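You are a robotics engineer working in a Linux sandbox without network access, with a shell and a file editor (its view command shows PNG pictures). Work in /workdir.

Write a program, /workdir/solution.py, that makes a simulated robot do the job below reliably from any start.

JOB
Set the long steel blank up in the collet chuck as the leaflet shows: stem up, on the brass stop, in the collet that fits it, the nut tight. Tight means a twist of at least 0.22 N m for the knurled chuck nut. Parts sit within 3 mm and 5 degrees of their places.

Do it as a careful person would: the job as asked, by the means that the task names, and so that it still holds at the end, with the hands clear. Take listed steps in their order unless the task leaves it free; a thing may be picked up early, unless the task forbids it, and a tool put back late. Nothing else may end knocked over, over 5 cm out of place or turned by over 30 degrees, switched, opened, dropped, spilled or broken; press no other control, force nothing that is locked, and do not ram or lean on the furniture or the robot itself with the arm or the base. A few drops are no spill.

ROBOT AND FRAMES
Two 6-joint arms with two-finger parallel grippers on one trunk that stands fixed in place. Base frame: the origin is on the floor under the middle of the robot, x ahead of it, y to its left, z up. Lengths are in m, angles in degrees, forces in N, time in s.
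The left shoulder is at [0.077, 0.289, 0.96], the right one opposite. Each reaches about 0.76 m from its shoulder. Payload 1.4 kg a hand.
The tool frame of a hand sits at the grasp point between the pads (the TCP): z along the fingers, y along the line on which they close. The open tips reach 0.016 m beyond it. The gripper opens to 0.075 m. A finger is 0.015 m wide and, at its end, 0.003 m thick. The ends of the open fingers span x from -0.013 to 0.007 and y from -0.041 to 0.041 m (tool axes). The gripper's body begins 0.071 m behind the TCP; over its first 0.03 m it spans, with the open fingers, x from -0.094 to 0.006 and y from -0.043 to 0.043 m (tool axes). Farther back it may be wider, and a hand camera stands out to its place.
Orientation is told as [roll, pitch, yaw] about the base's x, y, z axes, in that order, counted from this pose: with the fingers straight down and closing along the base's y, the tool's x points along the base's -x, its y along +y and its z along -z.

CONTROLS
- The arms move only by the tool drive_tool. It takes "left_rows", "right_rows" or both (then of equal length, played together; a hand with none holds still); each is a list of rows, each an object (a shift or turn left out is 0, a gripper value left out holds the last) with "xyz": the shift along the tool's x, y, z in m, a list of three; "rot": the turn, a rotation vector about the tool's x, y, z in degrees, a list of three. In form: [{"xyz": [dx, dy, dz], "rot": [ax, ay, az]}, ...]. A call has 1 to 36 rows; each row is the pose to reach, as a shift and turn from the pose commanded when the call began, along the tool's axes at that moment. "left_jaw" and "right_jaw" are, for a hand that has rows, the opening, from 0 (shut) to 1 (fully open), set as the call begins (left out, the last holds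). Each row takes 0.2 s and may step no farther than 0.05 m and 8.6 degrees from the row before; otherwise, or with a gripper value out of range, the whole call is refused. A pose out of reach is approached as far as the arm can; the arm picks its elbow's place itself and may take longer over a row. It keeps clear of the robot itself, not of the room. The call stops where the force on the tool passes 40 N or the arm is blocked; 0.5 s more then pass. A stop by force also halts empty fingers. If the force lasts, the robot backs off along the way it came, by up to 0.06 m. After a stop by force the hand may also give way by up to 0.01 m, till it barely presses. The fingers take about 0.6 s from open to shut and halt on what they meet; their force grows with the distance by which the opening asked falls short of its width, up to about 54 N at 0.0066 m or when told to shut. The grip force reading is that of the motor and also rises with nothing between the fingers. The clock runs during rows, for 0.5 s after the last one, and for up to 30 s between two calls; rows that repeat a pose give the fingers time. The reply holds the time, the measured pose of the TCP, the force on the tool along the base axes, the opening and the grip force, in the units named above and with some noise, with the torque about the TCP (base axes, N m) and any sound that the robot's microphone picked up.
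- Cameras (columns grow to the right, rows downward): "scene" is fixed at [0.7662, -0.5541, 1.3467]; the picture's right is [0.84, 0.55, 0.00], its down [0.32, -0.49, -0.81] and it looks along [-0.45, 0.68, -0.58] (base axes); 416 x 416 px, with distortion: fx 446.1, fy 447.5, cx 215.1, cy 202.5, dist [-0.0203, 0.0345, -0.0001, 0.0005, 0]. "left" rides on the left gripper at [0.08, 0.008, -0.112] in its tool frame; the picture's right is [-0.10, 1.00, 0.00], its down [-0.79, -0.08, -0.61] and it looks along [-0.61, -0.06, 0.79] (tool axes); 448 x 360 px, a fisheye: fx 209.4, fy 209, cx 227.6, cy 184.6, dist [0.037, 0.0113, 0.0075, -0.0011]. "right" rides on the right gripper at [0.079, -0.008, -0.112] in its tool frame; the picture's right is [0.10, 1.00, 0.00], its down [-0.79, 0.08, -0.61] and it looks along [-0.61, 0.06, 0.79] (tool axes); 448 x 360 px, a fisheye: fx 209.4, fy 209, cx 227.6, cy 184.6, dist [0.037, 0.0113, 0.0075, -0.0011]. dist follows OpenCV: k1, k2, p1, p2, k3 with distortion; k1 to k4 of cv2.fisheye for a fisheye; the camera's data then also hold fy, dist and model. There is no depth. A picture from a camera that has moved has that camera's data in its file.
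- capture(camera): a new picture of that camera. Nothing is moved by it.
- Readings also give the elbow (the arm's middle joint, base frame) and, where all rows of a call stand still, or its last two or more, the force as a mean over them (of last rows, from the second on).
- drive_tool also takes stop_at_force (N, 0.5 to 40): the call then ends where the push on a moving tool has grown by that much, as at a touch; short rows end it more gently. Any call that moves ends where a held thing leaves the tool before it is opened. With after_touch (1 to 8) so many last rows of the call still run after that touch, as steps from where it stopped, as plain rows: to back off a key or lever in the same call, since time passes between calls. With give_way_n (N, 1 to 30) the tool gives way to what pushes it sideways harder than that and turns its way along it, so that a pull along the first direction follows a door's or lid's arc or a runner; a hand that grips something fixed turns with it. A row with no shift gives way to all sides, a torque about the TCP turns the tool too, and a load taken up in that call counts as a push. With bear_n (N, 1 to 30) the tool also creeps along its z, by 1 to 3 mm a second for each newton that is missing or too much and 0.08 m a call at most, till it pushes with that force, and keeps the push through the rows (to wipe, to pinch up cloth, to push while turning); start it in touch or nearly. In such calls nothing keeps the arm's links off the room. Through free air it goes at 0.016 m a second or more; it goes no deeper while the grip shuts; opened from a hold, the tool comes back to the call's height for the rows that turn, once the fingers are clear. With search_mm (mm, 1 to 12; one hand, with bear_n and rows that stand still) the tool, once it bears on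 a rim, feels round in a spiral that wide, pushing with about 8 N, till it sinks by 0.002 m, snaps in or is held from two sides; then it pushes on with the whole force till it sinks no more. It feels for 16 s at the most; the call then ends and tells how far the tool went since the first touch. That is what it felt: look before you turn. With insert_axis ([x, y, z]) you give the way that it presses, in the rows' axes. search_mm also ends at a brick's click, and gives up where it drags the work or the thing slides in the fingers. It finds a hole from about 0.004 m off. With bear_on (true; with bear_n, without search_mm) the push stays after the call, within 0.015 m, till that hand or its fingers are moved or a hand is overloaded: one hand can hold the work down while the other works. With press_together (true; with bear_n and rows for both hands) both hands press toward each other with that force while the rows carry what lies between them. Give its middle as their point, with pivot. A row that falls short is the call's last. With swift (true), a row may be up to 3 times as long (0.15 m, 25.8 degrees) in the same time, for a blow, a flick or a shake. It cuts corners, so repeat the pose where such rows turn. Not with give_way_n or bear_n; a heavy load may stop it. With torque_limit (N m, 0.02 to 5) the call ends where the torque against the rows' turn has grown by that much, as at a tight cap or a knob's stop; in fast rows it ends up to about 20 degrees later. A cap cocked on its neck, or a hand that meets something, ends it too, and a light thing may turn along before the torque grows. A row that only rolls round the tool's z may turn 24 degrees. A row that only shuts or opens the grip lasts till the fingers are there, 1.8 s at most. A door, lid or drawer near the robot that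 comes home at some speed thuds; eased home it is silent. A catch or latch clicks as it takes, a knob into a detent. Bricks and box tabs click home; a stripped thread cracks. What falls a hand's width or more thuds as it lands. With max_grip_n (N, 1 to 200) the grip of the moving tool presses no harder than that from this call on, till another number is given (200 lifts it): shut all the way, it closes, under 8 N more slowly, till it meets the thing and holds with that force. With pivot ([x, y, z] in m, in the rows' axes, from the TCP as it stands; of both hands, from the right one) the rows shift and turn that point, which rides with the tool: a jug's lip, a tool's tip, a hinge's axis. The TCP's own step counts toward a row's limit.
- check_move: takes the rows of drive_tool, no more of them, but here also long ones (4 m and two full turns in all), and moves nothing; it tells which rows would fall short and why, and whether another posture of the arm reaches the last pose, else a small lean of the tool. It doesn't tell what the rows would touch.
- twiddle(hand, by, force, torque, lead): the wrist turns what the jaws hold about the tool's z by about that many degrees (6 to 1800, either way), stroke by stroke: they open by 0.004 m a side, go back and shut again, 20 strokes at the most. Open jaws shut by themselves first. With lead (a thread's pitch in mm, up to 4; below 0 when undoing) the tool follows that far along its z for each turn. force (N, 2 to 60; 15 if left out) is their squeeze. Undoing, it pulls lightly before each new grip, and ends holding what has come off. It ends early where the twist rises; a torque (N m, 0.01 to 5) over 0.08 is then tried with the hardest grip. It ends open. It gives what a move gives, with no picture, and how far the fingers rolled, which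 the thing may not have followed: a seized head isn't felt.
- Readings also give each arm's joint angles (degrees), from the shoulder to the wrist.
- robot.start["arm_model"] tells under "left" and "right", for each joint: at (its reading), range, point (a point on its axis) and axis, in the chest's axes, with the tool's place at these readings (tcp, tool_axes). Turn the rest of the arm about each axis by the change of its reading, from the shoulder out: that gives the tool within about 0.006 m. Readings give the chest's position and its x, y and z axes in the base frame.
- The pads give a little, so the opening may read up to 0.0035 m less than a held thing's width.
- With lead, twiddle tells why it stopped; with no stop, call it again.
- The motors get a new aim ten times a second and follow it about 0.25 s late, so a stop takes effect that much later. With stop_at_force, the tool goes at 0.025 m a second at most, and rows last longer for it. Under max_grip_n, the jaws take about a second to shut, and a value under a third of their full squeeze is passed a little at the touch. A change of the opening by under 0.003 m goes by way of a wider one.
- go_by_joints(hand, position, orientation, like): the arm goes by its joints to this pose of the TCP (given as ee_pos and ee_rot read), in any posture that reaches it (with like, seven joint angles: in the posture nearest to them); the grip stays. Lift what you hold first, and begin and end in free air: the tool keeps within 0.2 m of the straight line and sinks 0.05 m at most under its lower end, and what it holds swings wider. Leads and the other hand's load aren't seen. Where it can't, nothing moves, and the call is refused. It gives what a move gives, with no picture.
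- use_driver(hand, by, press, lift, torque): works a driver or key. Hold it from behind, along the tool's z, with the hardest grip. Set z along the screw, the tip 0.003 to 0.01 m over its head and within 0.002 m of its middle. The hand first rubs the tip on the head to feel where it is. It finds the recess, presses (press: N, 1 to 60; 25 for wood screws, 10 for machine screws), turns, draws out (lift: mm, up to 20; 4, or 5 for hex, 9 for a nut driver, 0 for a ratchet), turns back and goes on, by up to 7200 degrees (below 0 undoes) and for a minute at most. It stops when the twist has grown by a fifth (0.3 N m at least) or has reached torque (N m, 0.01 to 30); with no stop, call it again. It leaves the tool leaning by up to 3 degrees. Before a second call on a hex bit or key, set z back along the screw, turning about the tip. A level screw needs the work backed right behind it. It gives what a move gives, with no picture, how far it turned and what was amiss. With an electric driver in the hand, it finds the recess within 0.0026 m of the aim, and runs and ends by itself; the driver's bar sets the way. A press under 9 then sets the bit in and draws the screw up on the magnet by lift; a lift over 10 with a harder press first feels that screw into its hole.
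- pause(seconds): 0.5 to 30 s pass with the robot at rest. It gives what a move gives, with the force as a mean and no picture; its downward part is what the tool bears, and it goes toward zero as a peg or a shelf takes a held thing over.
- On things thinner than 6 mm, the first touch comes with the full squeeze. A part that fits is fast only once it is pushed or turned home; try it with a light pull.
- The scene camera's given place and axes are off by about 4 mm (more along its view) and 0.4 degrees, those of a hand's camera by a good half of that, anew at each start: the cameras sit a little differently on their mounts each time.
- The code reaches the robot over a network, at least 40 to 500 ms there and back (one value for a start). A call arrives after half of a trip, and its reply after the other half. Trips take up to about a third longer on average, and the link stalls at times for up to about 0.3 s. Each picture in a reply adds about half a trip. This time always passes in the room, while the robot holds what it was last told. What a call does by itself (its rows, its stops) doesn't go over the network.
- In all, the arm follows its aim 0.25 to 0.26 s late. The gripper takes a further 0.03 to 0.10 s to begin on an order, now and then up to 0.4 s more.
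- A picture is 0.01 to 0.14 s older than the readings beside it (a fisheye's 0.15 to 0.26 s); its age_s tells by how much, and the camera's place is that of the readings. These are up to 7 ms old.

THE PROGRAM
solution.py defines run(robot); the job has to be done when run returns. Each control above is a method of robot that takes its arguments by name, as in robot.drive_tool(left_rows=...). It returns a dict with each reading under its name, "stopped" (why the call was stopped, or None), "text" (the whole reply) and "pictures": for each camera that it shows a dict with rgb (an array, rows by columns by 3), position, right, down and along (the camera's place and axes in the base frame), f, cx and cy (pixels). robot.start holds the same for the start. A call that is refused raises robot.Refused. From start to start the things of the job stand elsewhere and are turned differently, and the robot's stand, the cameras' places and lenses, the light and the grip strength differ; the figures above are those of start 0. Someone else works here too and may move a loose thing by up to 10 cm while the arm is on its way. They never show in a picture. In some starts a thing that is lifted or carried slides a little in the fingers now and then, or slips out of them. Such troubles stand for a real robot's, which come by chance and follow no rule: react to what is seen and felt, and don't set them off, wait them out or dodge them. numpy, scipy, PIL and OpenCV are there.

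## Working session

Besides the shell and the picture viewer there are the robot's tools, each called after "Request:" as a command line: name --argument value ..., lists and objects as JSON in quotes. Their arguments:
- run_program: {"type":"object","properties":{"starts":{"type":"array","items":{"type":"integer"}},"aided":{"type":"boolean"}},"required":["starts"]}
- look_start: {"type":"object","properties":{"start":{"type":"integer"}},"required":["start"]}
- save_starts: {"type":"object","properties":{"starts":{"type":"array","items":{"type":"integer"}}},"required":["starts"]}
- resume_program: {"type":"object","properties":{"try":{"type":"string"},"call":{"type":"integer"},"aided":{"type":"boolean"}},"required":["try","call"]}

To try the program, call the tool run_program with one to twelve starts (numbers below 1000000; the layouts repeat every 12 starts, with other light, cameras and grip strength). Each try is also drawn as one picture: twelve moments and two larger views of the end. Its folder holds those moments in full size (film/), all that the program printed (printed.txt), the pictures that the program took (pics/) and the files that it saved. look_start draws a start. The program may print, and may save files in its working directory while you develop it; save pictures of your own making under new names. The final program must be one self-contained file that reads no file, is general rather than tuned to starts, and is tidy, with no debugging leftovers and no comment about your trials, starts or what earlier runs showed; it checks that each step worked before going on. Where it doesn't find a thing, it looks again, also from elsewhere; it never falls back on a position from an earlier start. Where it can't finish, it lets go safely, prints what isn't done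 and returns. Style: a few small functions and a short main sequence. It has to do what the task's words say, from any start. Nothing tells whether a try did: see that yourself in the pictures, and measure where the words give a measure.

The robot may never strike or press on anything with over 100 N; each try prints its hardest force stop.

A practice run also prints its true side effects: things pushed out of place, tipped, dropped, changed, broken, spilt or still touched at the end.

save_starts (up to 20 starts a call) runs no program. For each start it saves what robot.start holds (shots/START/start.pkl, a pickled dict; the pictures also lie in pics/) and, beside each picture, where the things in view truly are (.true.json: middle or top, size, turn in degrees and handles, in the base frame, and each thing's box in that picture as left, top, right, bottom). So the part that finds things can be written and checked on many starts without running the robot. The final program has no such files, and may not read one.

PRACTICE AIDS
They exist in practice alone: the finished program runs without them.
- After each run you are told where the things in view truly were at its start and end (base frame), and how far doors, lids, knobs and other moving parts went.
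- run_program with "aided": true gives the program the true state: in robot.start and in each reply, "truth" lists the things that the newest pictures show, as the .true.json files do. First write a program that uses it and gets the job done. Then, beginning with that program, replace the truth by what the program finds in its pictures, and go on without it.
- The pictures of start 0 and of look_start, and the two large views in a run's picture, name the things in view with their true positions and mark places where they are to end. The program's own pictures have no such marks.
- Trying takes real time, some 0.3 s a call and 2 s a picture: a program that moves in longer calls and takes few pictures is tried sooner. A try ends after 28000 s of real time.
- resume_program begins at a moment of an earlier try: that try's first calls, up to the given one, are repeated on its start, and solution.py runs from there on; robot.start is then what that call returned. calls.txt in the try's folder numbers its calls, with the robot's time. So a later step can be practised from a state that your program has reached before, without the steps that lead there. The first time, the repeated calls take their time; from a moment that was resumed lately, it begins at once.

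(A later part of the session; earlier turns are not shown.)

```bash
cd /workdir/dev; cat p3.py
```

```text
# ---------------------------------------------------------------- the parts

def margins(x, y, z, roll, pitch):
    """How far a part may be shifted (mm) and tilted (degrees) about the place where it is gripped."""
    return np.array([x * MM, y * MM, z * MM, roll * DEG, pitch * DEG, 1e-6])


LOOSE = margins(4, 4, 4, 8, 8)


class Patch:
    """A turned piece of a part: its colour, the share of it that has this colour, and what it is seen on."""

    def __init__(self, colour, fill, ground, radius, low, high):
        self.colour, self.fill, self.ground, self.middle = colour, fill, ground, (low + high) / 2 * MM * Z
        circle = heading(np.arange(12) * 30 * DEG)
        heights = np.interp(circle[:, :1], [-0.7, 0.7], [low, high]) * Z
        self.probes = np.r_[0.7 * radius * circle + 0.85 * heights + 0.15 * heights.mean(0),
                            (radius + 5) * circle + heights + 3 * circle[:, :1] * Z] * MM

    def likeness(self, views, places, axis, alone=True):
        """For each of these places of the part's foot, how much the views look like the piece, alone on its ground."""
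        total, weight = 0, 0.2 * len(views) ** 0.5
        for view in views:
            sight = places - view.camera()[:3, 3]
            side = unit(np.cross(axis, sight))
            axes = np.stack([np.cross(axis, side) * np.sign(sight @ axis)[:, None], side, axis + 0 * side], 1)
            colours = view.colours(places[:, None] + self.probes @ axes)
            seen, same, ground = (mask.reshape(-1, 2, 12).mean(2).T for mask in
                                  (np.isfinite(colours[0]), self.colour(*colours), self.ground(*colours)))
            (inside, outside), ground = same / (seen + 1e-3), ground[1] / (seen[1] + 1e-3)
            like = np.minimum(inside / self.fill, 1) * ((1 - outside) ** 2 * np.minimum(0.45 + ground, 1)) ** alone
            total, weight = total + like * seen.prod(0), weight + seen.prod(0)
        return total / weight


class Outline:
    """The outline of a convex turned piece of a part, at which a tint falls off."""

    def __init__(self, tint, *profile):
        self.tint, self.solid = tint, turned_solid(*profile)

    def marks(self, view, frame):
        """Points of the part along the outline in a view, and the outward normals in the picture."""
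        pixels = view.pixels(placed(frame, self.solid))
        hull = cv2.convexHull(np.float32(pixels), returnPoints=False)[:, 0]
        hull = np.r_[hull, hull[0]]
        sides = np.diff(pixels[hull], axis=0)
        run = np.r_[0, np.cumsum(norm(sides, axis=1))]
        spots = np.arange(0.01, run[-1], 2.5)
        points = np.transpose([np.interp(spots, run, column) for column in self.solid[hull].T])
        return points, unit(sides[np.searchsorted(run, spots) - 1] @ [[0, -1], [1, 0]])

    def contrast(self, view, pixels, normals):
        fall = view.tone(self.tint, pixels - normals) - view.tone(self.tint, pixels + normals)
        return np.clip(np.nan_to_num(fall if fall.ndim == 2 else norm(fall, axis=2)) / 25, -0.3, 1 / self.tint.ndim)


class Band(Outline):
    """A painted band round a part; its two edges show where it faces the camera."""

    def marks(self, view, frame):
        first, second = self.solid.reshape(2, -1, 3)
        face = unit(np.cross(np.cross(Z, first), second - first))
        shown = (face * unit(placed(inv(frame), view.camera()[:3, 3]) - first)).sum(1) > 0.3
        points, across = np.r_[first[shown], second[shown]], np.r_[second[shown], first[shown]]
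        here, onward, beyond = (view.pixels(placed(frame, at)) for at in (points, points + np.cross(Z, points) / 99, across))
        normals = unit(onward - here) @ [[0, -1], [1, 0]]
        return points, normals * np.sign(((here - beyond) * normals).sum(1, keepdims=True))


class Part:
    """A turned part. Its frame lies at its foot, z along its axis. Sizes (mm) are its radius, its length and where it is
    gripped; heights those of its foot where it stands, meets the chuck, is let go and sits; looks the tilts at which it
    can rest, each with the patches that it then shows, the usual one first."""

    def __init__(self, belief, name, sizes, heights, looks, outlines, sleeve=None):
        self.belief, self.name, self.looks, self.outlines, self.sleeve = belief, name, looks, outlines, sleeve
        self.radius, self.length, self.grip = np.multiply(sizes, MM)
        self.stand, self.rim, self.drop, self.seat = np.multiply(heights, MM)
        self.rim_spheres = turned_solid((sizes[0] - 3, 3), (sizes[0] - 3, sizes[1] / 3))[::8]
        self.anchor, self.holder, self.fallen, self.sleeved = None, None, False, False
        belief.put(name + " swell", np.zeros(3), 0.5)

    def put(self, frame, doubt, holder=None):
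        """Take the part to be at this pose, within these margins."""
        self.anchor, self.holder, self.sleeved = inv(holder.tcp()) @ frame if holder else frame, holder, False
        self.belief.put(self.name, np.zeros(6), doubt)

    def conform(self, sigma):
        """If the part is where it was put, within these margins, hold it to that; tell whether it is."""
        off = self.belief[self.name]
        doubt = self.belief.spread(self.name) + np.diag(sigma ** 2 + margins(0.7, 0.7, 0.7, 1.5, 1.5) ** 2)
        log('  conform', self.name, round(off @ inv(doubt) @ off, 1), (off[:5] / [MM, MM, MM, DEG, DEG]).round(1))
        if off @ inv(doubt) @ off > 16:
            return False
        self.belief.update([self.name], lambda: (self.belief[self.name] / sigma)[:, None] / 10, trust=10)
        return True

    def rests_flat(self):
        """Hold the part to the level on which it was found; heights are less sure far from the chuck."""
        level = 1 + (norm(self.foot()[:2] - self.belief["chuck"][:2]) / 0.11) ** 2
        return self.conform(margins(level, 99, 99, 99, 1) if is_lying(self.frame()) else margins(99, 99, level, 0.5, 0.5))

    def frame(self):
        frame = self.anchor @ pose(self.grip * Z) @ pose(*self.belief[self.name].reshape(2, 3)) @ pose(-self.grip * Z)
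        return self.holder.tcp() @ frame if self.holder else frame

    def foot(self):
        return self.frame()[:3, 3]

    def middle(self):
        return placed(self.frame(), self.length / 2 * Z)

    def shows_in(self, view):
        """Whether a view shows the part's colour where the part is taken to be."""
        frame = self.frame()
        patch = min(self.looks, key=lambda look: abs(np.cos(look[0] * DEG) - frame[2, 2]))[1]
        return patch.likeness([view], frame[None, :3, 3], frame[:3, 2], alone=False)[0] > 0.15

    def posts(self):
        frame = self.frame()
        spine = placed(frame, np.linspace(0, self.length * Z, 6)[0 if frame[2, 2] < 0.9 else 5:])
        return [(x, y, self.radius, z + self.radius * norm(frame[:2, 2])) for x, y, z in spine]

    def attitudes(self, tilt, level):
        """Its poses when it rests with this tilt at this height over the bench. The stop's two ends are alike."""
        height = {0: self.grip, 180: self.length - self.grip}.get(tilt, self.radius)
        turns = [0] if tilt % 180 == 0 else range(90, 270, 15) if self.name == "stop" else range(0, 360, 15)
        return [pose((BENCH + level + height) * Z, turn * DEG * Z) @ pose(turn=tilt * DEG * Y) @ pose(-self.grip * Z)
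                for turn in turns]


def is_lying(frame):
    return abs(frame[2, 2]) < 0.7


def make_parts(belief):
    brass, black = Patch(is_brass, 0.9, is_green, 8, 0, 30), Patch(is_black, 0.85, is_green, 21, 0, 24)
    head, band = Patch(is_red, 0.35, is_green, 12.8, 26, 36), Patch(is_red, 0.3, is_green, 18, 27.5, 27.5)
    cone, shank = Patch(is_steel, 0.6, is_green, 10, 0, 22), Patch(is_steel, 0.6, is_green, 6, 0, 60)
    stem = Patch(is_black, 0.3, lambda r, g, b: g > 55, 2.1, 66, 85)
    tail, sleeve = Patch(is_steel, 0.7, is_green, 10.3, 0, 0), Patch(is_white, 0.55, is_grey, 10.5, 0, 15)
    return [Part(belief, "stop", (8.3, 30, 23), (0, 76, 66, 20), [(0, brass), (90, brass)],
                 [Outline(YELLOW, (6.8, 0), (7.8, 1), (7.8, 28.5), (6.4, 29.8))]),
            Part(belief, "collet", (13, 36, 30), (0, 76, 56, 50), [(0, head), (82, head, cone), (180, tail, band)],
                 [Band(RED, (10.25, 35.8), (7.55, 35.8)), Band(RED, (12.3, 25.7), (12.8, 29.5)),
                  Outline(ANY_TINT, (8.35, 0), (12.8, 29), (10.1, 35.8))]),
            Part(belief, "blank", (6, 85, 49), (10, 86, 54, 50), [(0, stem, sleeve), (0, stem), (90, stem, shank)],
                 [Outline(-BRIGHT, (2.1, 66.5), (2.1, 83.6)), Outline(ANY_TINT, (5, 0), (5.8, 1), (5.8, 61.8), (2.1, 66.5))],
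                 [sleeve, Outline(BRIGHT, (11, 0.5), (11, 14.5))]),
            Part(belief, "nut", (21, 26, 15), (0, 93, 70, 68), [(0, black), (90, black), (180, black)],
                 [Outline(-BRIGHT, (20.9, 0), (20.9, 20), (16.5, 25.3)), Outline(ANY_TINT, (7.1, 25.3))])]


def spot(bench, views, part, level, tilt, *patches):
    """Where views of the work place look most like a part that rests at this level with this tilt: (likeness, frame)."""
    centre, attitudes = bench.chuck(0) + 0.08 * bench.leaflet[:3, 0], part.attitudes(tilt, level)
    places = grid(np.r_[centre[:2], placed(attitudes[0], patches[0].middle)[2]], 0.36, 2 * MM)
    votes = sum(cv2.dilate(np.uint8(patches[0].colour(*colours)), np.ones((11, 11))) - 0.5 * np.isfinite(colours[0])
                for colours in (view.colours(places) for view in views))
    places = places[votes > 0][bench.vacant(places[votes > 0])]
    if not len(places):
        return
    feet = [places - attitude[:3, :3] @ patches[0].middle for attitude in attitudes]
    like = np.prod([[patch.likeness(views, at, attitude[:3, 2]) for at, attitude in zip(feet, attitudes)]
                    for patch in patches], 0) ** (1 / len(patches))
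    for _ in range(2):
        turn, best = np.unravel_index(like.argmax(), like.shape)
        distance = norm(places - places[best], axis=1)
        peak = (distance < 0.007) & (like[turn] >= 0.9 * like.max())
        yield like.max(), pose(feet[turn][peak].mean(0), rotvec(attitudes[turn]))
        like[:, distance < 0.03] = 0


GUESSES = np.random.default_rng(0).normal(size=(1000, 6))


def snap(view, part, outlines):
    """The likely change of a part's pose at which its outlines meet the most contrast in a view."""
    frame, camera, best = part.frame(), view.camera(), np.zeros((1, 6))
    marks = [outline.marks(view, frame) for outline in outlines]
    root = np.linalg.cholesky(part.belief.spread(part.name) + np.diag([1, 1, 1, 0, 0, 0]) * MM ** 2)
    for spread in (1.2, 0.4, 0.15):
        guesses = np.r_[best, np.resize(best, GUESSES.shape) + spread * GUESSES]
        shift, turn = np.split((guesses @ root.T)[:, None], 2, axis=2)
        score = -0.005 * (guesses ** 2).sum(1) * sum(len(points) for points, _ in marks)
        for outline, (points, normals) in zip(outlines, marks):
            moved = placed(frame, points + shift + np.cross(turn, points - part.grip * Z))
            score += outline.contrast(view, view.pixels(moved, camera), normals).sum(1)
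        best = guesses[np.argsort(-score)[:5]]
    return root @ best[0]


def fit(view, part):
    """Fit a part's outlines to a view; tell the share of them that was found there, or 0 if it is too small."""
    belief, swell = part.belief, part.name + " swell"
    outlines = part.outlines + part.sleeve[1:] if part.sleeved else part.outlines
    belief.loosen(swell, 0.22, keep=0.9)
    belief.loosen(part.name, margins(0.5, 0.5, 0.5, 0.1, 0.1))
    prior = belief.mean.copy(), belief.cov
    belief.mean[belief.slots[part.name]] += snap(view, part, outlines)
    for reach in (2.5, 2):
        rows, in_sight = [], []
        for n, outline in enumerate(outlines):
            points, normals = outline.marks(view, part.frame())
            pixels = view.pixels(placed(part.frame(), points))
            found, steep = steepest(lambda at: view.tone(outline.tint, at, 200), pixels, normals, reach)
            rows.append(np.c_[points, normals, found, np.full(len(found), n)][steep > 5])
            in_sight += list(np.isfinite(view.at(pixels)[:, 0]))
        points, normals, found, which = np.split(np.concatenate(rows), [3, 5, 7], axis=1)
        belief.mean, belief.cov = prior[0].copy(), prior[1]
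        if len(points) < 12 or np.mean(in_sight) < (0.3 if part.holder else 0.6):
            return 0

        def misfit():
            miss = (view.pixels(placed(part.frame(), points)) - found) * normals
            return (miss.sum(1, keepdims=True) + belief[swell][which.astype(int)]) / 0.3

        belief.update([part.name, swell], misfit, trust=0.3)
    share = (abs(misfit()) < 2.5).sum() / sum(in_sight)
    note_fit(view, part, found, points, share, misfit(), which)
    if share < 0.4:
        belief.mean, belief.cov = prior
    return share * (share >= 0.4)


def fit_views(views, part, frame, again=True):
    """Fit a part that rests at about this pose to several views; tell how well they show it there."""
    part.put(frame, LOOSE)
    if part.sleeve and frame[2, 2] > 0.9 and part.sleeve[0].likeness(views, frame[None, :3, 3], Z)[0] > 0.25:
        part.put(frame, margins(4, 4, 4, 1.5, 1.5))
        part.sleeved = True
    shares = [fit(view, part) for view in sorted(views, key=lambda view: norm((view.camera() - frame)[:3, 3]))]
    flat = again and part.rests_flat()
    log('fit_views', part.name, np.array(shares), flat)
    if again and not flat and part.fallen:
        return fit_views(views, part, part.frame(), again=False)
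    part.belief.loosen(part.name, margins(3, 3, 2, 0.3, 0.3) if flat and not is_lying(frame) else margins(3, 3, 3, 4, 4))
    return np.mean(sorted(shares)[-3:]) * (1 if flat else 0.85)


def locate(bench, views, part, least):
    """Search the whole work place for a part: (score, frame) of the best find, which is kept if it scores enough."""
    before = part.anchor if part.anchor is None else part.frame()
    rests = product((0, BOARD), part.looks) if part.fallen else [(part.stand, part.looks[0])]
    spotted = sorted((find for level, look in rests for find in spot(bench, views, part, level, *look)), key=lambda find: -find[0])
    for like, f in spotted[:6]: log('spot', part.name, round(like, 2), placed(f, part.length / 2 * Z).round(4) * 1000, f[:3, 2])
    fitted = [(like ** 0.5 * fit_views(views, part, frame), frame) for like, frame in spotted if like > max(0.2, spotted[0][0] / 2)]
    score, frame = max([(0, before)] + fitted, key=lambda find: find[0])
    if score > least:
        fit_views(views, part, frame)
    elif fitted:
        part.put(before, LOOSE)
    log('locate', part.name, round(score, 2), *([] if part.anchor is None else [placed(part.frame(), part.length / 2 * Z).round(4) * 1000, part.frame()[:3, 2]]), tr(part.name))
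    return score, frame


def look_round(bench, point):
    """Views of a place on the bench from several sides, by the hand that is best placed for it."""
    point = np.r_[point[:2], BENCH + 0.02]
    arm = min(bench.arms, key=lambda arm: abs(point[1] - 0.3 * arm.sign) - 0.2 * arm.calibrated - 0.2 * (arm is bench.arm))
    use(bench, arm)
    views = [bench.look(arm)]
    for turn, lean in ((-35, 15), (0, 5), (35, 15)):
        goals = (vantage(bench, arm, point, bearing(arm, point) + turn * DEG, lean * DEG, back) for back in (0.14, 0.2, 0.27))
        goal = next((goal for goal in goals if goal is not None), None)
        if goal is not None:
            travel(bench, arm, goal, JAW)
            views.append(bench.look(arm))
    return views


def hunt(bench, part):
    """Look for a part where it last was, then all over the work place. A doubtful find gets a closer look."""
    last = [] if part.anchor is None else [part.middle()]
    for point in last + [bench.chuck(0) + bench.leaflet[:3, :2] @ shift for shift in ((0.08, 0), (0.1, -0.15), (0.08, 0.12))]:
        for least in (0.5, 0.33):
            views = look_round(bench, point)
            score, frame = locate(bench, views, part, least)
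            if score > least:
                for other in [other for other in bench.loose if other is not part]:
                    locate(bench, views, other, 0.6)
                return
            part.fallen = True
            if score < 0.15:
                break
            point = placed(frame, part.length / 2 * Z)
    raise Trouble(f"the {part.name} was not found")
```

```bash
cd /workdir/dev; cat p4.py; cat dbg.py
```

```text
# ---------------------------------------------------------------- taking a part

PAD, SQUEEZE, BUMP, REGRIP = 0.009, 40, 22, 5
OPENINGS = ((0.018, 0, 0), (0.009, 0.002, 2.5), (0.008, 0.006, 9))  # spare width, safety margin given up, extra effort


def use(bench, arm):
    """Make an arm the working one."""
    if arm is not bench.arm:
        park(bench, bench.arm)
        bench.arm = arm
    if not arm.calibrated:
        calibrate(bench, arm)
    if not arm.calibrated:
        bench.arms.remove(arm)
        raise Lost(f"the {arm.side} hand does not see the chuck")


def grip_at(height, yaw, lean):
    """The pose of the TCP, in a part's frame, with the pads at this height."""
    return hand_pose(height * Z, yaw * DEG, lean * DEG) @ pose(-PAD * Z)


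def backed(tcp):
    """The pose from which the hand comes to a grip."""
    return pose(0.018 * Z) @ tcp @ pose(-0.03 * Z)


def effort(bench, arm, poses, width, but, slack=0):
    """How awkward it is to work through these poses."""
    total = 0
    for tcp in poses:
        total += strain(bench, arm, tcp, width, but, slack=slack) if total < np.inf else 0
    return total + norm(arm.readings_at(poses[0])[4:]) ** 2 / 4 if total < np.inf else total


def plan_seating(bench, arm, part, grip):
    """The best pose of a part, held with this grip, where it is let go in the chuck: (effort, frame)."""
    frames = [pose(bench.chuck(part.drop), turn * DEG * Z) for turn in range(0, 360, 10)]
    return min(((effort(bench, arm, [frame @ grip, pose(0.07 * Z) @ frame @ grip], 2 * part.radius + 0.012, ["nose"]), frame)
                for frame in frames), key=lambda option: option[0])


def over_floor(part, frame, tcp, width):
    """A grip drawn back until the open fingers clear what the part rests on; None if they would then miss it."""
    centre = placed(frame, part.grip * Z)
    tips = placed(tcp, np.concatenate([(FINGER[1:4] + width / 2 * Y) * [1, side, 1] for side in (1, -1)])) - centre
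    if not is_lying(frame):
        return pose(max(0, 0.002 - tips[:, 2].min() - (part.grip if frame[2, 2] > 0 else part.length - part.grip)) * Z) @ tcp
    up = unit(np.cross(frame[:3, 2], tcp[:3, 1]))
    up *= np.sign(up[2])
    lift = max(0, 0.0015 - part.radius - tips[:, 2].min()) / up[2]
    return pose(lift * up) @ tcp if (tips @ up).min() + lift < -0.0015 else None


def holds(bench, part, frame, step=5):
    """The ways to hold a part that rests at a pose: {(arm, lean to the part's axis): (effort, pose of the TCP, opening)}."""
    found, level = {}, np.arctan2(frame[2, 1], frame[2, 0]) / DEG * is_lying(frame)
    for yaw, lean, arm in product(range(0, 360, 2 * step), range(-180, 180, step), bench.arms):
        grip = frame @ grip_at(part.grip, level + yaw, lean)
        for spare, slack, cost in OPENINGS if grip[2, 2] < -0.55 and arm.room(grip) > 0 else ():
            width, cost = 2 * part.radius + spare, cost + 8 * abs(grip[2, 1]) * is_lying(frame)
            tcp, least = over_floor(part, frame, grip, width), found.get((arm, lean), [np.inf])[0]
            if tcp is not None and cost < least:
                cost += effort(bench, arm, [tcp, backed(tcp), pose(0.025 * Z) @ tcp], width, [part.name], slack)
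                if cost < least and bench.clearance(arm.spheres(tcp, 2 * part.radius), [part.name]) > 0.002 - slack:
                    found[arm, lean] = cost, tcp, width
    return found


def free_spots(bench, part):
    """A few places on the bare bench, well off its front edge, with room round them and near the robot."""
    def awkwardness(place):
        room = bench.clearance(np.r_[place + 0.05 * Z, 0][None], [part.name])
        return 0.3 * min(norm(place - arm.shoulder) for arm in bench.arms) - min(room, 0.06)

    places, spots = grid(bench.chuck(0), 0.25, 0.01), []
    votes = sum(is_green(*colours) - 0.5 * np.isfinite(colours[0]) for colours in (view.colours(places) for view in bench.views))
    bare = share(votes > 0, 0, 0.012 + max(part.grip, part.radius), 0.01) > 0.97
    shifts = places - bench.chuck(0)
    for place in sorted(places[bare & (shifts @ bench.leaflet[:3, 0] > -0.03) & (norm(shifts, axis=2) < 0.19)], key=awkwardness):
        if all(norm(place - other) > 0.045 for other in spots):
            spots.append(place)
    return spots[:5]


def rests(bench, part):
    """For each pose in which a part could be put down, the ways to hold it there."""
    attitudes = [attitude for tilt in {look[0] for look in part.looks} for attitude in part.attitudes(tilt, 0)[::2]]
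    return [holds(bench, part, pose(place * [1, 1, 0]) @ attitude, 15) for place in free_spots(bench, part) for attitude in attitudes]


def plan_grip(bench, part):
    """The best way to take a part: the arm, the pose of the TCP, the opening and, if the part needs a new grip on its
    way to the chuck, the pose of the TCP at which to put it down."""
    def best(options):
        return min(((options[hold][0] + ahead[hold][0], hold) for hold in options if hold in ahead),
                   key=lambda option: option[0], default=(np.inf, None))

    ahead = {(arm, lean): (plan_seating(bench, arm, part, grip_at(part.grip, 0, lean))[0] + abs(lean) / 15, None)
             for arm in bench.arms for lean in range(-55, 61, 5)}
    here = holds(bench, part, part.frame())
    for options in rests(bench, part) * 3 if best(here)[0] > 2 * REGRIP else ():
        onward = best(options)[0] + REGRIP
        for ((arm, lean), (cost, tcp, _)), tilt in product(options.items(), range(-20, 21, 5)):
            hold, cost = (arm, (lean + tilt + 180) % 360 - 180), cost + onward + (tilt / 10) ** 2
            if cost < ahead.get(hold, [np.inf])[0]:
                ahead[hold] = cost, tcp
    cost, hold = best(here)
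    if cost == np.inf:
        raise Trouble(f"the {part.name} is out of reach")
    log('plan', part.name, hold[0].side, hold[1], np.array([cost, here[hold][0]]), hold[0].readings_at(here[hold][1]) / DEG, 'roll', round(np.arcsin(here[hold][1][2, 1]) / DEG), 'spare', round((here[hold][2] - 2 * part.radius) * 1000), '' if ahead[hold][1] is None else ('VIA', (ahead[hold][1] @ inv(grip_at(part.grip, 0, hold[1])))[:3, 2:].T))
    return hold[0], *here[hold][1:], ahead[hold][1]


def watch(bench, arm, part):
    """Look at a part that rests somewhere; it must still be there."""
    view = bench.look(arm)
    if fit(view, part) < (0.4 if part.shows_in(view) else 0.55):
        raise Lost(f"the {part.name} is not where it was")
    part.rests_flat()


def settle(arm, miss, tolerance):
    """Shift the hand until miss(), the way that it has still to go, is short; tell whether it came there untouched."""
    gain, last = 1, np.zeros(3)
    for attempt in range(7):
        way = miss()
        log('   miss', way * 1000)
        if norm(way / tolerance) < MM * (1 + attempt / 3):
            return True
        gain, last = gain * 0.6 if way @ last < 0 else max(gain, 0.8), way
        if arm.drive(arm.line(pose(gain * way) @ arm.tcp(), 0.003), stop_at_force=BUMP):
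            break
    return False


def is_gripping(arm, part):
    return abs(arm.width + 0.001 - 2 * part.radius) < 0.003


def pick(bench, part):
    """Take a part; tell where to put it down if it needs a new grip."""
    def miss(aim):
        watch(bench, arm, part)
        return (aim(part.frame() @ grip) - arm.tcp())[:3, 3]

    for _ in range(3):
        (arm, tcp, width, rest), planned = plan_grip(bench, part), part.frame()
        grip = inv(planned) @ tcp
        use(bench, arm)
        travel(bench, arm, arm.ascent(backed(tcp))[3], width)
        watch(bench, arm, part)
        travel(bench, arm, backed(part.frame() @ grip))
        settle(arm, lambda: miss(backed), 5)
        if norm(rotvec(inv(planned) @ part.frame())) < 6 * DEG and arm.room(part.frame() @ grip) > 0:
            break
    arm.drive(arm.line(part.frame() @ grip @ pose(-0.015 * Z), 0.005), stop_at_force=BUMP)
    watch(bench, arm, part)
    arm.drive(arm.line(part.frame() @ grip, 0.005), stop_at_force=BUMP)
    if settle(arm, lambda: miss(np.array), (1.3, 1.3, 1.5)):
        arm.drive([arm.tcp()] * 2, 0, max_grip_n=SQUEEZE)
    log('width', arm.width * 1000)
    if not is_gripping(arm, part):
        arm.drive([arm.tcp()] * 2 + arm.line(backed(arm.tcp()), 0.008), width)
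        raise Lost(f"the fingers did not get the {part.name}")
    held = inv(arm.tcp()) @ part.frame()
    held = pose(placed(held, part.grip * Z) * [1, 0, 1], np.arctan2(held[0, 2], held[2, 2]) * Y) @ pose(-part.grip * Z)
    part.put(arm.tcp() @ held, IN_HAND, arm)
    arm.held = part
    arm.drive(arm.line(pose(0.025 * Z) @ arm.tcp(), 0.005))
    return rest


def release(arm):
    arm.let_go()
    arm.drive(arm.line(backed(arm.tcp()), 0.008))


def put_down(bench, tcp=None):
    """Put what the working hand holds on the bench: with this pose of the TCP, or where it is easiest."""
    arm, part = bench.arm, bench.arm.held
    if tcp is None:
        lean = np.arctan2(*-part.anchor[[0, 2], 2]) / DEG
        options = [(cost + abs((other - lean + 180) % 360 - 180), tcp) for options in rests(bench, part)
                   for (holder, other), (cost, tcp, _) in options.items() if holder is arm]
        if not options:
            raise Trouble(f"there is no room to put the {part.name} down")
        tcp = min(options, key=lambda option: option[0])[1]
    lowest = min(placed(tcp @ part.anchor, outline.solid)[:, 2].min() for outline in part.outlines)
    tcp = pose(max(0, BENCH - lowest) * Z) @ tcp
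    travel(bench, arm, pose(0.025 * Z) @ tcp)
    bench.look(arm)
    arm.drive(arm.line(tcp, 0.004), stop_at_force=13)
    part.fallen = True
    release(arm)


# ---------------------------------------------------------------- seating a part

IN_HAND, SLID = margins(0.6, 0.2, 0.8, 0.3, 0.8), margins(2, 0.2, 6, 0.3, 2.5)


def track(bench, arm, part):
    """Look how a part sits in the fingers."""
    view = bench.look(arm)
    bench.belief.put(part.name, np.zeros(6), SLID)
    share, slid, shift = fit(view, part), part.frame(), norm(bench.belief[part.name][:3])
    bench.belief.put(part.name, np.zeros(6), IN_HAND)
    if share > fit(view, part) + (0.07 if shift > 0.0025 else 0.2):
        log('SLID')
        part.put(slid, IN_HAND, arm)
    note_held(bench, part)


def insert(bench, arm, part):
    """Carry a part to the chuck and lower it into place; tell whether it went in."""
    def miss():
        track(bench, arm, part)
        return frame[:3, 3] + (part.rim + 0.006 - part.drop) * Z - part.foot()

    def lower(height):
        goal = pose((height - part.drop) * Z) @ frame @ inv(part.frame()) @ arm.tcp()
        return not arm.drive(arm.line(goal, 0.004), stop_at_force=BUMP)

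    top = max(post[3] for post in bench.posts["nose"]) - BENCH
    for attempt, offset in enumerate((0, 0, -0.0025, 0.0025)):
        grip = inv(part.frame()) @ arm.tcp()
        frame = plan_seating(bench, arm, part, grip)[1]
        travel(bench, arm, pose((top + 0.02 - part.drop) * Z) @ frame @ grip)
        track(bench, arm, part)
        frame[:3, 3] = bench.chuck(part.drop) + offset * np.cross(arm.tcp()[:3, 1], Z)
        if lower(part.rim + 0.006) and settle(arm, miss, (0.6, 0.6, 4) if part.name in ("blank", "nut") else (1, 1, 4)):
            stopped = arm.drive(arm.line(pose(frame[:3, 3] - 0.001 * Z - part.foot()) @ arm.tcp(), 0.003), stop_at_force=9 + 2 * attempt)
            log('insert', bool(stopped), (part.foot() - bench.chuck(0)) * 1000, arm.force)
            if part.foot()[2] < BENCH + part.drop + 0.005:
                return True
    arm.drive(arm.line(pose((BENCH + top + 0.02 - part.foot()[2]) * Z) @ arm.tcp(), 0.008))
    return False


def seat_error(view, part):
    """How far over its seat a view shows a part in the chuck; infinite if it is not there."""
    part.put(pose(np.r_[part.belief["chuck"][:2], BENCH + part.seat]), margins(0.1, 0.1, 4, 2, 2))
    return part.foot()[2] - BENCH - part.seat if fit(view, part) else np.inf


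def is_seated(bench, part):
    """Look whether a part sits in the chuck. The stop shows only from right above."""
    arm, before = bench.arm, part.frame()
    yaw = bearing(arm, bench.chuck(0))
    if part.name == "stop":
        goals = (hand_pose(bench.chuck(0.1) + 0.06 * heading(yaw + turn * DEG), yaw + turn * DEG, lean * DEG)
                 for turn in range(-110, 111, 10) for lean in (-10, 0, 10))
        travel(bench, arm, min(goals, key=lambda goal: strain(bench, arm, goal, 0.05)), 0.05)
        brass = bench.look(arm).shows(is_brass, grid(bench.chuck(0.05), 0.004, MM)).mean()
        log('brass', brass, unit(bench.views[-1].camera()[:3, 3] - bench.chuck(0.05)))
        return brass > 0.5
    travel(bench, arm, vantage(bench, arm, bench.chuck(0.085), yaw, 25 * DEG, 0.08), 0.06)
    error = seat_error(bench.look(arm), part)
    log('seated?', part.name, round(error * 1000, 1))
    part.put(before, LOOSE)
    return abs(error) < 0.004


def seat(bench, part):
    """Bring a part into the chuck, wherever it is and whatever becomes of it on the way."""
    lost = part.anchor is None
    for _ in range(9):
        try:
            if lost:
                hunt(bench, part)
            rest = pick(bench, part)
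            if rest is not None or not insert(bench, bench.arm, part):
                put_down(bench, rest)
            else:
                release(bench.arm)
        except Lost as trouble:
            print(trouble)
            log('LOST', trouble)
        log_truth()
        if part.anchor is not None and norm((part.foot() - bench.chuck(0))[:2]) < 0.04 and is_seated(bench, part):
            bench.loose.remove(part)
            bench.posts["nose"].append((*bench.chuck(0)[:2], part.radius, BENCH + part.seat + part.length))
            return
        lost = True
    raise Trouble(f"the {part.name} could not be brought to the chuck")


# ---------------------------------------------------------------- the nut

PITCH, TIGHT_AT, NUT_OPENING, STEP = 1.5 * MM, 0.064, 0.054, 6
TWIST_STOP, TWIST_HELD = 0.4, 0.33  # N m; above the 0.22 asked for, since the wrist's friction shows in the reading


def nut_grip(bench, nut, level, yaw):
    return pose(bench.chuck(level)) @ grip_at(nut.grip, yaw, 0)


def plan_stroke(bench, nut):
    """The arm that turns the nut best, and the yaws of the hand through a stroke."""
    options = []
    for arm in [arm for arm in bench.arms if arm.calibrated]:
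        cost = [effort(bench, arm, [nut_grip(bench, nut, level, yaw) for level in (TIGHT_AT, 0.095)], NUT_OPENING, ["nose"])
                for yaw in range(0, 360, STEP)] * 2
        options += [(max(cost[first:first + count]) + 40 / count + 0.5 * (arm is not bench.arm), arm,
                     STEP * np.arange(first, first + count)[::-1]) for first in range(360 // STEP) for count in range(5, 26)]
    best = min(options, key=lambda option: option[0])
    if best[0] == np.inf:
        raise Trouble("no hand reaches the nut from above")
    log('stroke plan', best[1].side, best[0], best[2][[0, -1]])
    return best[1:]


def stroke(bench, nut, level, yaws):
    """Grip the nut, turn it through these yaws, let go and turn back; tell the twists that it bore if it came to a stop."""
    def at(yaw):
        return nut_grip(bench, nut, level + (yaw - yaws[0]) / 360 * PITCH, yaw)

    arm, twists = bench.arm, []
    arm.drive([at(yaws[0])] * 2, 0, max_grip_n=SQUEEZE)
    if not is_gripping(arm, nut):
        raise Trouble("the fingers did not get the nut on the chuck")
    if arm.drive([at(yaw) for yaw in yaws[1:]], torque_limit=TWIST_STOP):
        while len(twists) < 8 and sum(twist > TWIST_HELD for twist in twists) < 3:
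            arm.drive([arm.tcp() @ pose(turn=2 * DEG * Z)] * 2)
            twists.append(arm.torque[2])
    turned = -rotvec(arm.tcp() @ inv(at(yaws[0])))[2] / DEG
    log('stroke', round(turned), round(level * 1000, 1), arm.width, np.array(twists), arm.torque, arm.force)
    arm.drive([arm.tcp()], NUT_OPENING)
    arm.drive([at(yaw) for yaw in np.linspace(yaws[0] - turned, yaws[0], int(abs(turned) / 7) + 2)[1:]])
    return [twist for twist in twists if twist > TWIST_HELD]


def tighten(bench, nut):
    """Screw the nut down stroke by stroke until it holds the twist."""
    def measure(last):
        error = seat_error(bench.look(arm), nut)
        return nut.seat + error if abs(error) < 0.006 else last

    arm, yaws = plan_stroke(bench, nut)
    use(bench, arm)
    travel(bench, arm, nut_grip(bench, nut, nut.seat + 0.027, yaws[0]), NUT_OPENING)
    bench.look(arm)
    arm.drive(arm.line(nut_grip(bench, nut, nut.seat, yaws[0]), 0.005), stop_at_force=BUMP)
    levels, twists = [measure(nut.seat)], []
    while len(twists) < 3 and len(levels) * np.ptp(yaws) < 8 * 360:
        twists += stroke(bench, nut, levels[-1], yaws)
        levels.append(measure(levels[-1] - np.ptp(yaws) / 360 * PITCH))
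    if len(twists) < 3 or np.ptp(levels) < PITCH:
        raise Trouble("the nut does not run down and come tight")
    print(f"The nut went down by {np.ptp(levels) / MM:.1f} mm and bore {max(twists):.2f} N m.")


# ---------------------------------------------------------------- the job

def clear_hands(bench):
    """Put down what is still held, and take the working hand out of the way."""
    arm = bench.arm
    if arm.held:
        put_down(bench)
    arm.drive([arm.tcp()] * 2 + arm.ascent(arm.tcp())[:3], arm.width + 0.008)
    park(bench, arm)


def run(robot):
    bench = Bench(robot)
    stop, collet, blank, nut = bench.loose
    try:
        survey(bench)
        for part in (stop, collet, blank, nut):
            seat(bench, part)
        tighten(bench, nut)
    except (Trouble, robot.Refused) as trouble:
        undone = [f"the {part.name} is not on the chuck" for part in bench.loose] + ["the nut is not tight"]
        print(f"Stopped, since {trouble}. Not done: {', '.join(undone)}.")
    try:
        clear_hands(bench)
    except (Trouble, robot.Refused) as trouble:
        print(f"The hands are not clear, since {trouble}.")


# ---- development wrapper
import pickle as _pickle, time as _time, traceback as _tb
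np.set_printoptions(suppress=True, linewidth=220, precision=2)
DBG = {'log': [], 'out': [], 'truth': {}}
def log(*a): DBG['out'].append(f"[{len(DBG['log'])}] " + ' '.join(' '.join(str(x).split()) for x in a))
class _Rec:
    def __init__(s, robot):
        s.robot, s.start, s.Refused = robot, robot.start, robot.Refused
        DBG['truth'].update({t['name']: t for t in robot.start.get('truth', [])})
    def __getattr__(s, name):
        def call(**kw):
            r = getattr(s.robot, name)(**kw)
            DBG['log'].append([name, kw, r])
            DBG['truth'].update({t['name']: t for t in r.get('truth', [])})
            extra = [l for l in r['text'].split('\n') if not l.startswith(('left', 'right', 'chest', 'clock', 'taken', 'stops so far'))]
            if r['stopped'] or extra: log('   !', name, r['stopped'], extra)
            return r
        return call
_register = Bench.register
def _reg(self, view, seen):
    px = view.pixels(list(seen.values())); P = lambda: view.pixels(np.array([p for _, p in self.landmarks()])[list(seen)])
    a = norm(P() - px, axis=1); t = view.hand(); _register(self, view, seen); d = view.hand()
    DBG['log'][-1][2]['seen'] = ([self.landmarks()[i][0] for i in seen], list(seen), px)
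    log('  reg', view.arm.side[0], ''.join(map(str, seen)), a.max().round(1), norm(P() - px, axis=1).max().round(1), ((d[:3, 3] - t[:3, 3]) * 1000).round(1))
Bench.register = _reg
_look = Bench.look
def _lk(self, arm):
    v = _look(self, arm); DBG['log'][-1][2]['est'] = dict(q=v.q, width=v.width, hand=v.hand(), mount=arm.mount(), chuck=self.belief['chuck'], belief=(self.belief.mean.copy(), self.belief.cov.copy(), dict(self.belief.slots)))
    return v
Bench.look = _lk
TN = {'stop': 'depth stop', 'collet': 'red-ringed collet', 'blank': 'long steel blank', 'nut': 'knurled chuck nut'}
def tr(n):
    t = DBG['truth'].get(TN[n]); return t and f"{n}:{np.round(np.array(t['centre']) * 1000)} tilt {t['tilt']} yaw {t['yaw']}"
def log_truth(): log('truth', *[tr(n) for n in TN])
def note_fit(view, part, found, points, share, miss, which):
    DBG['last'] = (found, points, miss, which)
    f = part.frame(); DBG['log'][-1][2].setdefault('fits', []).append((part.name, f, found, view.pixels(placed(f, points)), view.pixels(placed(f, part.length / 2 * Z)), share))
    log('  fit', part.name, round(share, 2), 'mid', (placed(f, part.length / 2 * Z) * 1000).round(1), 'd', (part.belief[part.name][:5] / [MM, MM, MM, DEG, DEG]).round(1), 'swell', part.belief[part.name + ' swell'].round(1), tr(part.name))
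def note_held(bench, part):
    t = DBG['truth'].get(TN[part.name]); c = DBG['truth'].get('collet board')
    if not t: return
    ch = placed(pose(c['centre'], c['yaw'] * DEG * Z), [0.160, -0.054, 0]); f = part.frame()
    e = placed(f, part.length / 2 * Z) - bench.chuck(0) - (t['centre'] - np.r_[ch[:2], BENCH])
    log('  held', part.name, 'err', (e * 1000).round(1), 'tilt', round(np.degrees(np.arccos(f[2, 2])), 1), t['tilt'], 'foot', ((part.foot() - bench.chuck(0)) * 1000).round(1))
_run = run
def run(robot):
    DBG.update(log=[], out=[], truth={}); t = _time.process_time()
    try: _run(_Rec(robot))
    except Exception as e: DBG['out'].append(_tb.format_exc()); print('CRASH', repr(e)[:200])
    log('cpu', _time.process_time() - t)
    open('out.txt', 'w').write('\n'.join(DBG['out']) + '\n')
    _pickle.dump((robot.start, DBG['log']), open('log.pkl', 'wb'))
```

```bash
cd /workdir/dev; ls; cat o.sh s.sh r.sh b.sh; cat t45.py; cat off.py; cat ed.py; ls /workdir /workdir/tries 2>/dev/null | tail -40
```

```text
b.sh
ba.pkl
bak020
bak022
bak026
base.py
cam.py
dbg.py
dims1.py
dims2.py
e1.py
e2.py
e3.py
e4.py
e5.py
e6.py
e7.py
ed.py
fake.py
fits.py
fv.py
inj.py
kin.py
leaf.py
mont.py
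moved.py
o.sh
obs.pkl
off.py
p.sh
p1.py
p2.py
p3.py
p3_old.py
p4.py
p4_old.py
partpics.py
probe_body.py
r.sh
rings.py
s.sh
t1.py
t10.py
t11.py
t12.py
t13.py
t14.py
t15.py
t16.py
t17.py
t18.py
t19.py
t2.py
t20.py
t21.py
t22.py
t23.py
t24.py
t25.py
t26.py
t27.py
t28.py
t29.py
t3.py
t30.py
t31.py
t32.py
t33.py
t34.py
t35.py
t36.py
t37.py
t38.py
t39.py
t4.py
t40.py
t41.py
t42.py
t43.py
t44.py
t45.py
t5.py
t6.py
t7.py
t8.py
t9.py
tv.py
x_hand.py
x_scan.py
zf.py
#!/bin/sh
# o.sh RUN first last
grep -v ' reg ' /workdir/runs/$1/out.txt | grep '^\[' | sed -E 's/swell \[[^]]*\]//; s/ tilt 0 yaw[^ ]* [-0-9.]*//g; s/ \[ ?-?0\. -?0\. 1\.\]//; s/stopped in row ([0-9]+) \([a-z]+ hand\): the (force|held thing|torque)[^[]*/STOP(\1 \2) /; s/\[.stopped in.*//' | awk -F'[][]' -v a=${2:-0} -v b=${3:-9999} '$2>=a && $2<=b' | cut -c1-160
#!/bin/sh
# s.sh PREFIX : one line a run
for d in $(ls -d /workdir/runs/$1* | sort -V); do echo "$(basename $d): $(awk '/plan (stop|collet|blank|nut)/{printf "| %s %s%s ", $3, substr($4,1,1), $5; h=0} /held/&&!/thing/{if(!h){s=$0; sub(/.*err /,"",s); sub(/ foot.*/,"",s); printf "%s ", s}; h=1} /SLID/{printf "SLID%s ",$1} /LOST/{printf "LOST%s ",$1} /insert True/{printf "BLOCK%s ",$1} /! drive/&&!/torque grew/{printf "!%s ",$1}' $d/out.txt)"; done
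#!/bin/sh
# r.sh PREFIX : recovery log
for d in $(ls -d /workdir/runs/$1* | sort -V); do echo "== $(basename $d)"; awk '/\] plan /{p=$3} /\] DROP/{p=$3} (/\] locate/&&$3==p)||/\] (plan|DROP|FAIL|brass|seated|SLID|insert True)/||/LOST/&&!/slipped/||/! drive/&&!/torque grew|held thing/{print} /\] plan /{h=0} /\] held/&&!h{print; h=1}' $d/out.txt | sed -E 's/array//; s/ None$//; s/ foot.*//; s/ yaw [-0-9.]*//; s/ ?\[ ?-?0\. -?0\. 1\.\ ?]//; s/(plan [a-z]+ [a-z]+ [-0-9]+ \[[^]]*\]) \[[^]]*\]/\1/; s/\[.stopped in.*//' | cut -c1-120; done
cd /workdir/dev; cat p1.py p2.py p3.py p4.py dbg.py $1 > ../solution.py
# the blank's first held error along the hand's forward direction
from off import *
import re
for d in sorted(glob.glob('/workdir/runs/02[0278]*')):
    T=open(d+'/out.txt').read().split('\n'); S_,L=pickle.load(open(d+'/log.pkl','rb'))
    k=[i for i,l in enumerate(T) if '] plan blank' in l]
    if not k: continue
    out=[]; 
    for l in T[k[0]+1:]:
        if '] plan' in l or 'LOST' in l: break
        if '] held blank' in l:
            i=int(l[1:l.index(']')]); e=np.array(re.search(r'err \[(.*?)\]',l).group(1).split(),float); H=L[i-1][2]['est']['hand']; fw=np.cross(H[:3,1],Z)
            out.append((e@fw,e@H[:3,1],e[2],*map(float,l.split('tilt ')[1].split()[:2])))
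        if '] insert' in l:
            e=np.array(re.search(r'e \[(.*?)\]',l).group(1).split(),float)
            print(d[-11:],' '.join(T[k[0]].split()[3:5]),np.array(out)[-1].round(1),l.split()[2],np.round([e@fw,e@H[:3,1],e[2]],1)); break
import sys,pickle,os,glob; sys.path.insert(0,'/workdir'); sys.path.insert(0,'/workdir/dev')
from solution import *
import solution as S
from mont import mont
class R0:
    def __init__(s,start): s.start=start
def load(run):
    start,L=pickle.load(open(glob.glob(f'/workdir/runs/{run}/log.pkl')[0],'rb'))
    b=Bench(R0(start)); V=[]
    for i,(name,kw,r) in enumerate(L):
        if name=='capture':
            c=kw['camera']; arm={'left':b.arms[0],'right':b.arms[1]}.get(c)
            v=View(r['pictures'][c],arm); v.i=i+1; v.r=r; v.name=c; V.append(v)
        elif 'left_ee_pos' in r:
            for a in b.arms: a.note(r)
    return b,V,L
def restore(b,v):
    m,c,s=v.r['est']['belief']; b.belief.mean,b.belief.cov,b.belief.slots=m.copy(),c.copy(),{k:x for k,x in s.items() if k!='swell'}; [b.belief.put(n+' swell',np.zeros(3),.5) for n in TN if n+' swell' not in b.belief]
def bgr(x): return np.ascontiguousarray(np.clip(np.nan_to_num(x),0,255).astype(np.uint8)[...,::-1])
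def zoom(v,centre,w=62,h=75,s=5,pts=(),rot=True,gain=1.1):
    c=(v.pixels(centre) if len(centre)==3 else np.array(centre)).round().astype(int)
    im=cv2.copyMakeBorder(bgr(v.rgb*gain),300,300,300,300,0)[300+c[1]-h:300+c[1]+h,300+c[0]-w:300+c[0]+w]
    im=cv2.resize(im,None,fx=s,fy=s,interpolation=cv2.INTER_CUBIC)
    cols=[(0,255,255),(255,0,255),(0,255,0),(255,128,0)]
    for k,P in enumerate(pts):
        P=np.asarray(P)
        for p in (v.pixels(P) if P.shape[-1]==3 else P):
            q=(p-c+[w,h]+.5)*s-.5; cv2.circle(im,(int(round(q[0])),int(round(q[1]))),1,cols[k%4],-1)
    return np.ascontiguousarray(im[::-1,::-1]) if rot else im
TN={'stop':'depth stop','collet':'red-ringed collet','blank':'long steel blank','nut':'knurled chuck nut'}
def truth(L,upto=None):
    T={}
    for n,kw,r in L[:upto]: T.update({t['name']:t for t in r.get('truth',[])})
    return T
def recal(run,n=8):
    b,V,L=load(run); scene=V[0]; near=next(chuck_candidates([scene])); b.leaflet=find_leaflet([scene],near); S.DBG['log']=[[0,0,{}]]
    for k in range(1,len(V),8):
        W=V[k:k+8]; arm=W[0].arm
        if k>n or arm.calibrated or len(W)<8: break
        it=iter(W)
        def view():
            v=next(it); arm.q=v.q; keep = np.exp(-abs(arm.q - arm.seen_at).max() / (30 * DEG) - 0.06); b.belief.loosen(arm.errors[2], arm.PLAY*[2,1,1,1,1,1] * np.sqrt(1 - keep ** 2), keep); arm.seen_at=arm.q; return v
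        arm.view=view; t=S.travel; S.travel=lambda *a:None; va=S.vantage; S.vantage=lambda *a:1
        S.sight_chuck(b,arm,near); S.calibrate(b,arm); S.travel=t; S.vantage=va
    return b,V,L
def ed(f,*pairs):
    f='/workdir/dev/'+f; p=open(f).read()
    for a,b in zip(pairs[::2],pairs[1::2]):
        assert p.count(a)==1,(p.count(a),a[:70]); p=p.replace(a,b)
    open(f,'w').write(p)
def sec(f,a,b,new):
    f='/workdir/dev/'+f; p=open(f).read(); i=p.index(a); j=p.index(b,i+1) if b else len(p)
    open(f,'w').write(p[:i]+new+p[j:])
/workdir:
dev
pics
runs
shots
solution.py
start0
v
```

```bash
cd /workdir/dev; python3 t45.py 2>&1 | tail -70; cat tv.py; cat t26.py
```

```text
/020_start0 left 35 [-1.4  0.1 -1.6  0.2  1. ] False [-1.1  0.1 53.9]
/020_start1 left 45 [-2.5 -0.7  0.1  0.1  0. ] True [ 0.9 -0.5 83.3]
/020_start3 left 35 [-2.1 -0.6 -0.5  0.2  0. ] True [-0.8  0.3 82.4]
/020_start4 left 45 [-1.2  0.1  0.2  0.2  0. ] False [-1.3 -0.  53.9]
/020_start5 left 30 [-0.8  0.1 -1.4  0.1  0. ] False [-0.1 -0.1 54.2]
/020_start7 left 35 [-3.7  0.4 -0.6  0.2  1. ] False [-1.   0.5 51.6]
/020_start8 left 30 [-1.2  0.3 -1.4  0.2  1. ] False [-0.7 -0.  54.4]
/020_start9 left 30 [-2.6 -0.1 -0.6  0.3  0. ] False [-0.5 -0.7 54. ]
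027_start25 right 35 [0.1 0.1 1.2 0.4 0. ] True [-1.  -0.2 81.6]
027_start26 left 40 [-0.4 -0.5 -0.5  0.2  0. ] False [-0.1  0.2 54.4]
027_start27 right 30 [-0.7  0.3  0.5  0.4  0. ] False [-0.6  0.7 54.3]
027_start28 right 35 [-2.7 -0.9  1.3  2.1  2. ] True [ 1.8 -0.1 86.6]
027_start29 right 25 [ 0.5 -0.7  0.6  0.2  1. ] False [ 0.2 -0.  53.6]
027_start30 left 0 [-1.   1.4 -3.   7.1  1. ] True [-1.2 -0.2 83.6]
027_start31 right 35 [-0.8 -0.4  1.   0.1  0. ] False [-0.3  0.1 53.3]
027_start32 right 20 [-0.9 -0.6  2.8  0.2  0. ] False [-0.9  0.  52.8]
027_start34 left 20 [-1.5  0.1 -0.4  0.3  0. ] False [-0.5 -0.2 53.8]
027_start35 right 35 [ 2.3 -1.2 -0.9  0.3  3. ] False [ 0.9 -0.8 53.4]
027_start36 right 30 [-2.7 -1.3  1.8  0.3  1. ] False [-1.7 -0.  52.3]
028_start33 left 30 [ 2.4  0.2 -1.3  0.4  2. ] True [ 9.  -0.7 83.3]
028_start37 right 35 [ 0.1 -0.5  0.9  0.1  1. ] False [-0.4 -0.5 52.8]
028_start38 right 40 [-0.9 -0.2  0.6  0.2  1. ] False [-0.5 -0.1 52.1]
028_start39 right 30 [-2.  -0.3  1.6  0.4  1. ] False [-0.7 -0.7 53.7]
028_start40 right 40 [-0.5 -0.6 -0.3  0.1  0. ] True [-0.9 -0.4 83.2]
028_start41 right 25 [0.7 0.1 0.7 0.1 0. ] False [ 0.9 -0.6 53.5]
028_start42 left 0 [ 0.9  1.8 -0.1  0.2  0. ] False [ 0.5  0.5 54.2]
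028_start43 right 35 [-0.4  0.   0.6  0.5  0. ] False [-0.5 -0.2 53.4]
028_start44 right 25 [1.1 0.2 0.4 0.6 1. ] False [ 0.7 -0.4 55.2]
028_start45 left 30 [-0.1  0.7 -2.1  0.4  1. ] False [ 0.6  0.8 53.7]
028_start46 left 20 [-1.4  0.6 -0.1  0.1  0. ] False [-0.4  0.5 52.4]
028_start47 right 40 [-0.6 -0.8  0.1  0.1  1. ] False [-1.2 -0.4 52.9]
# tv.py half cols  RUN:part:first:last ... : zooms at the true place of a part
from off import *
h,cols=int(sys.argv[1]),int(sys.argv[2]); tiles=[]
def true_place(b,L,i,name):
    T=truth(L,i); c=T['collet board']; ch=placed(pose(c['centre'],c['yaw']*DEG*Z),[0.160,-0.054,0])
    return np.array(T[TN[name]]['centre'])-np.r_[ch[:2],BENCH]+b.chuck(0)
for a in sys.argv[3:]:
    run,name,lo,hi=a.split(':'); b,V,L=load(run)
    for v in V:
        if int(lo)<=v.i<=int(hi) and 'est' in v.r:
            restore(b,v); c=v.pixels(true_place(b,L,int(hi),name),v.r['est']['hand']@v.r['est']['mount'])
            t=zoom(v,np.clip(c,0,440),h,h,min(8,950/h/cols),gain=1.2); cv2.putText(t,f"{run[9:]}:{v.i}",(2,14),0,.5,(0,255,255)); tiles.append(t)
mont(tiles,'/workdir/v/m.png',cols,1)
from off import *
b,V,L=load(sys.argv[1])
for i in range(int(sys.argv[2]),int(sys.argv[3])+1):
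    n,kw,r=L[i-1]
    if n!='drive_tool': continue
    s='left' if 'left_rows' in kw else 'right'; R=kw[s+'_rows']
    print(i,s,len(R),np.array(R[-1]['xyz'])*1000,np.array(R[-1]['rot']),{k:v for k,v in kw.items() if 'rows' not in k},np.array(r[s+'_ee_pos'])*1000,r[s+'_ee_rot'],r[s+'_contact_force'],r[s+'_wrist_torque'],r[s+'_grip_width'],r['stopped'])
```

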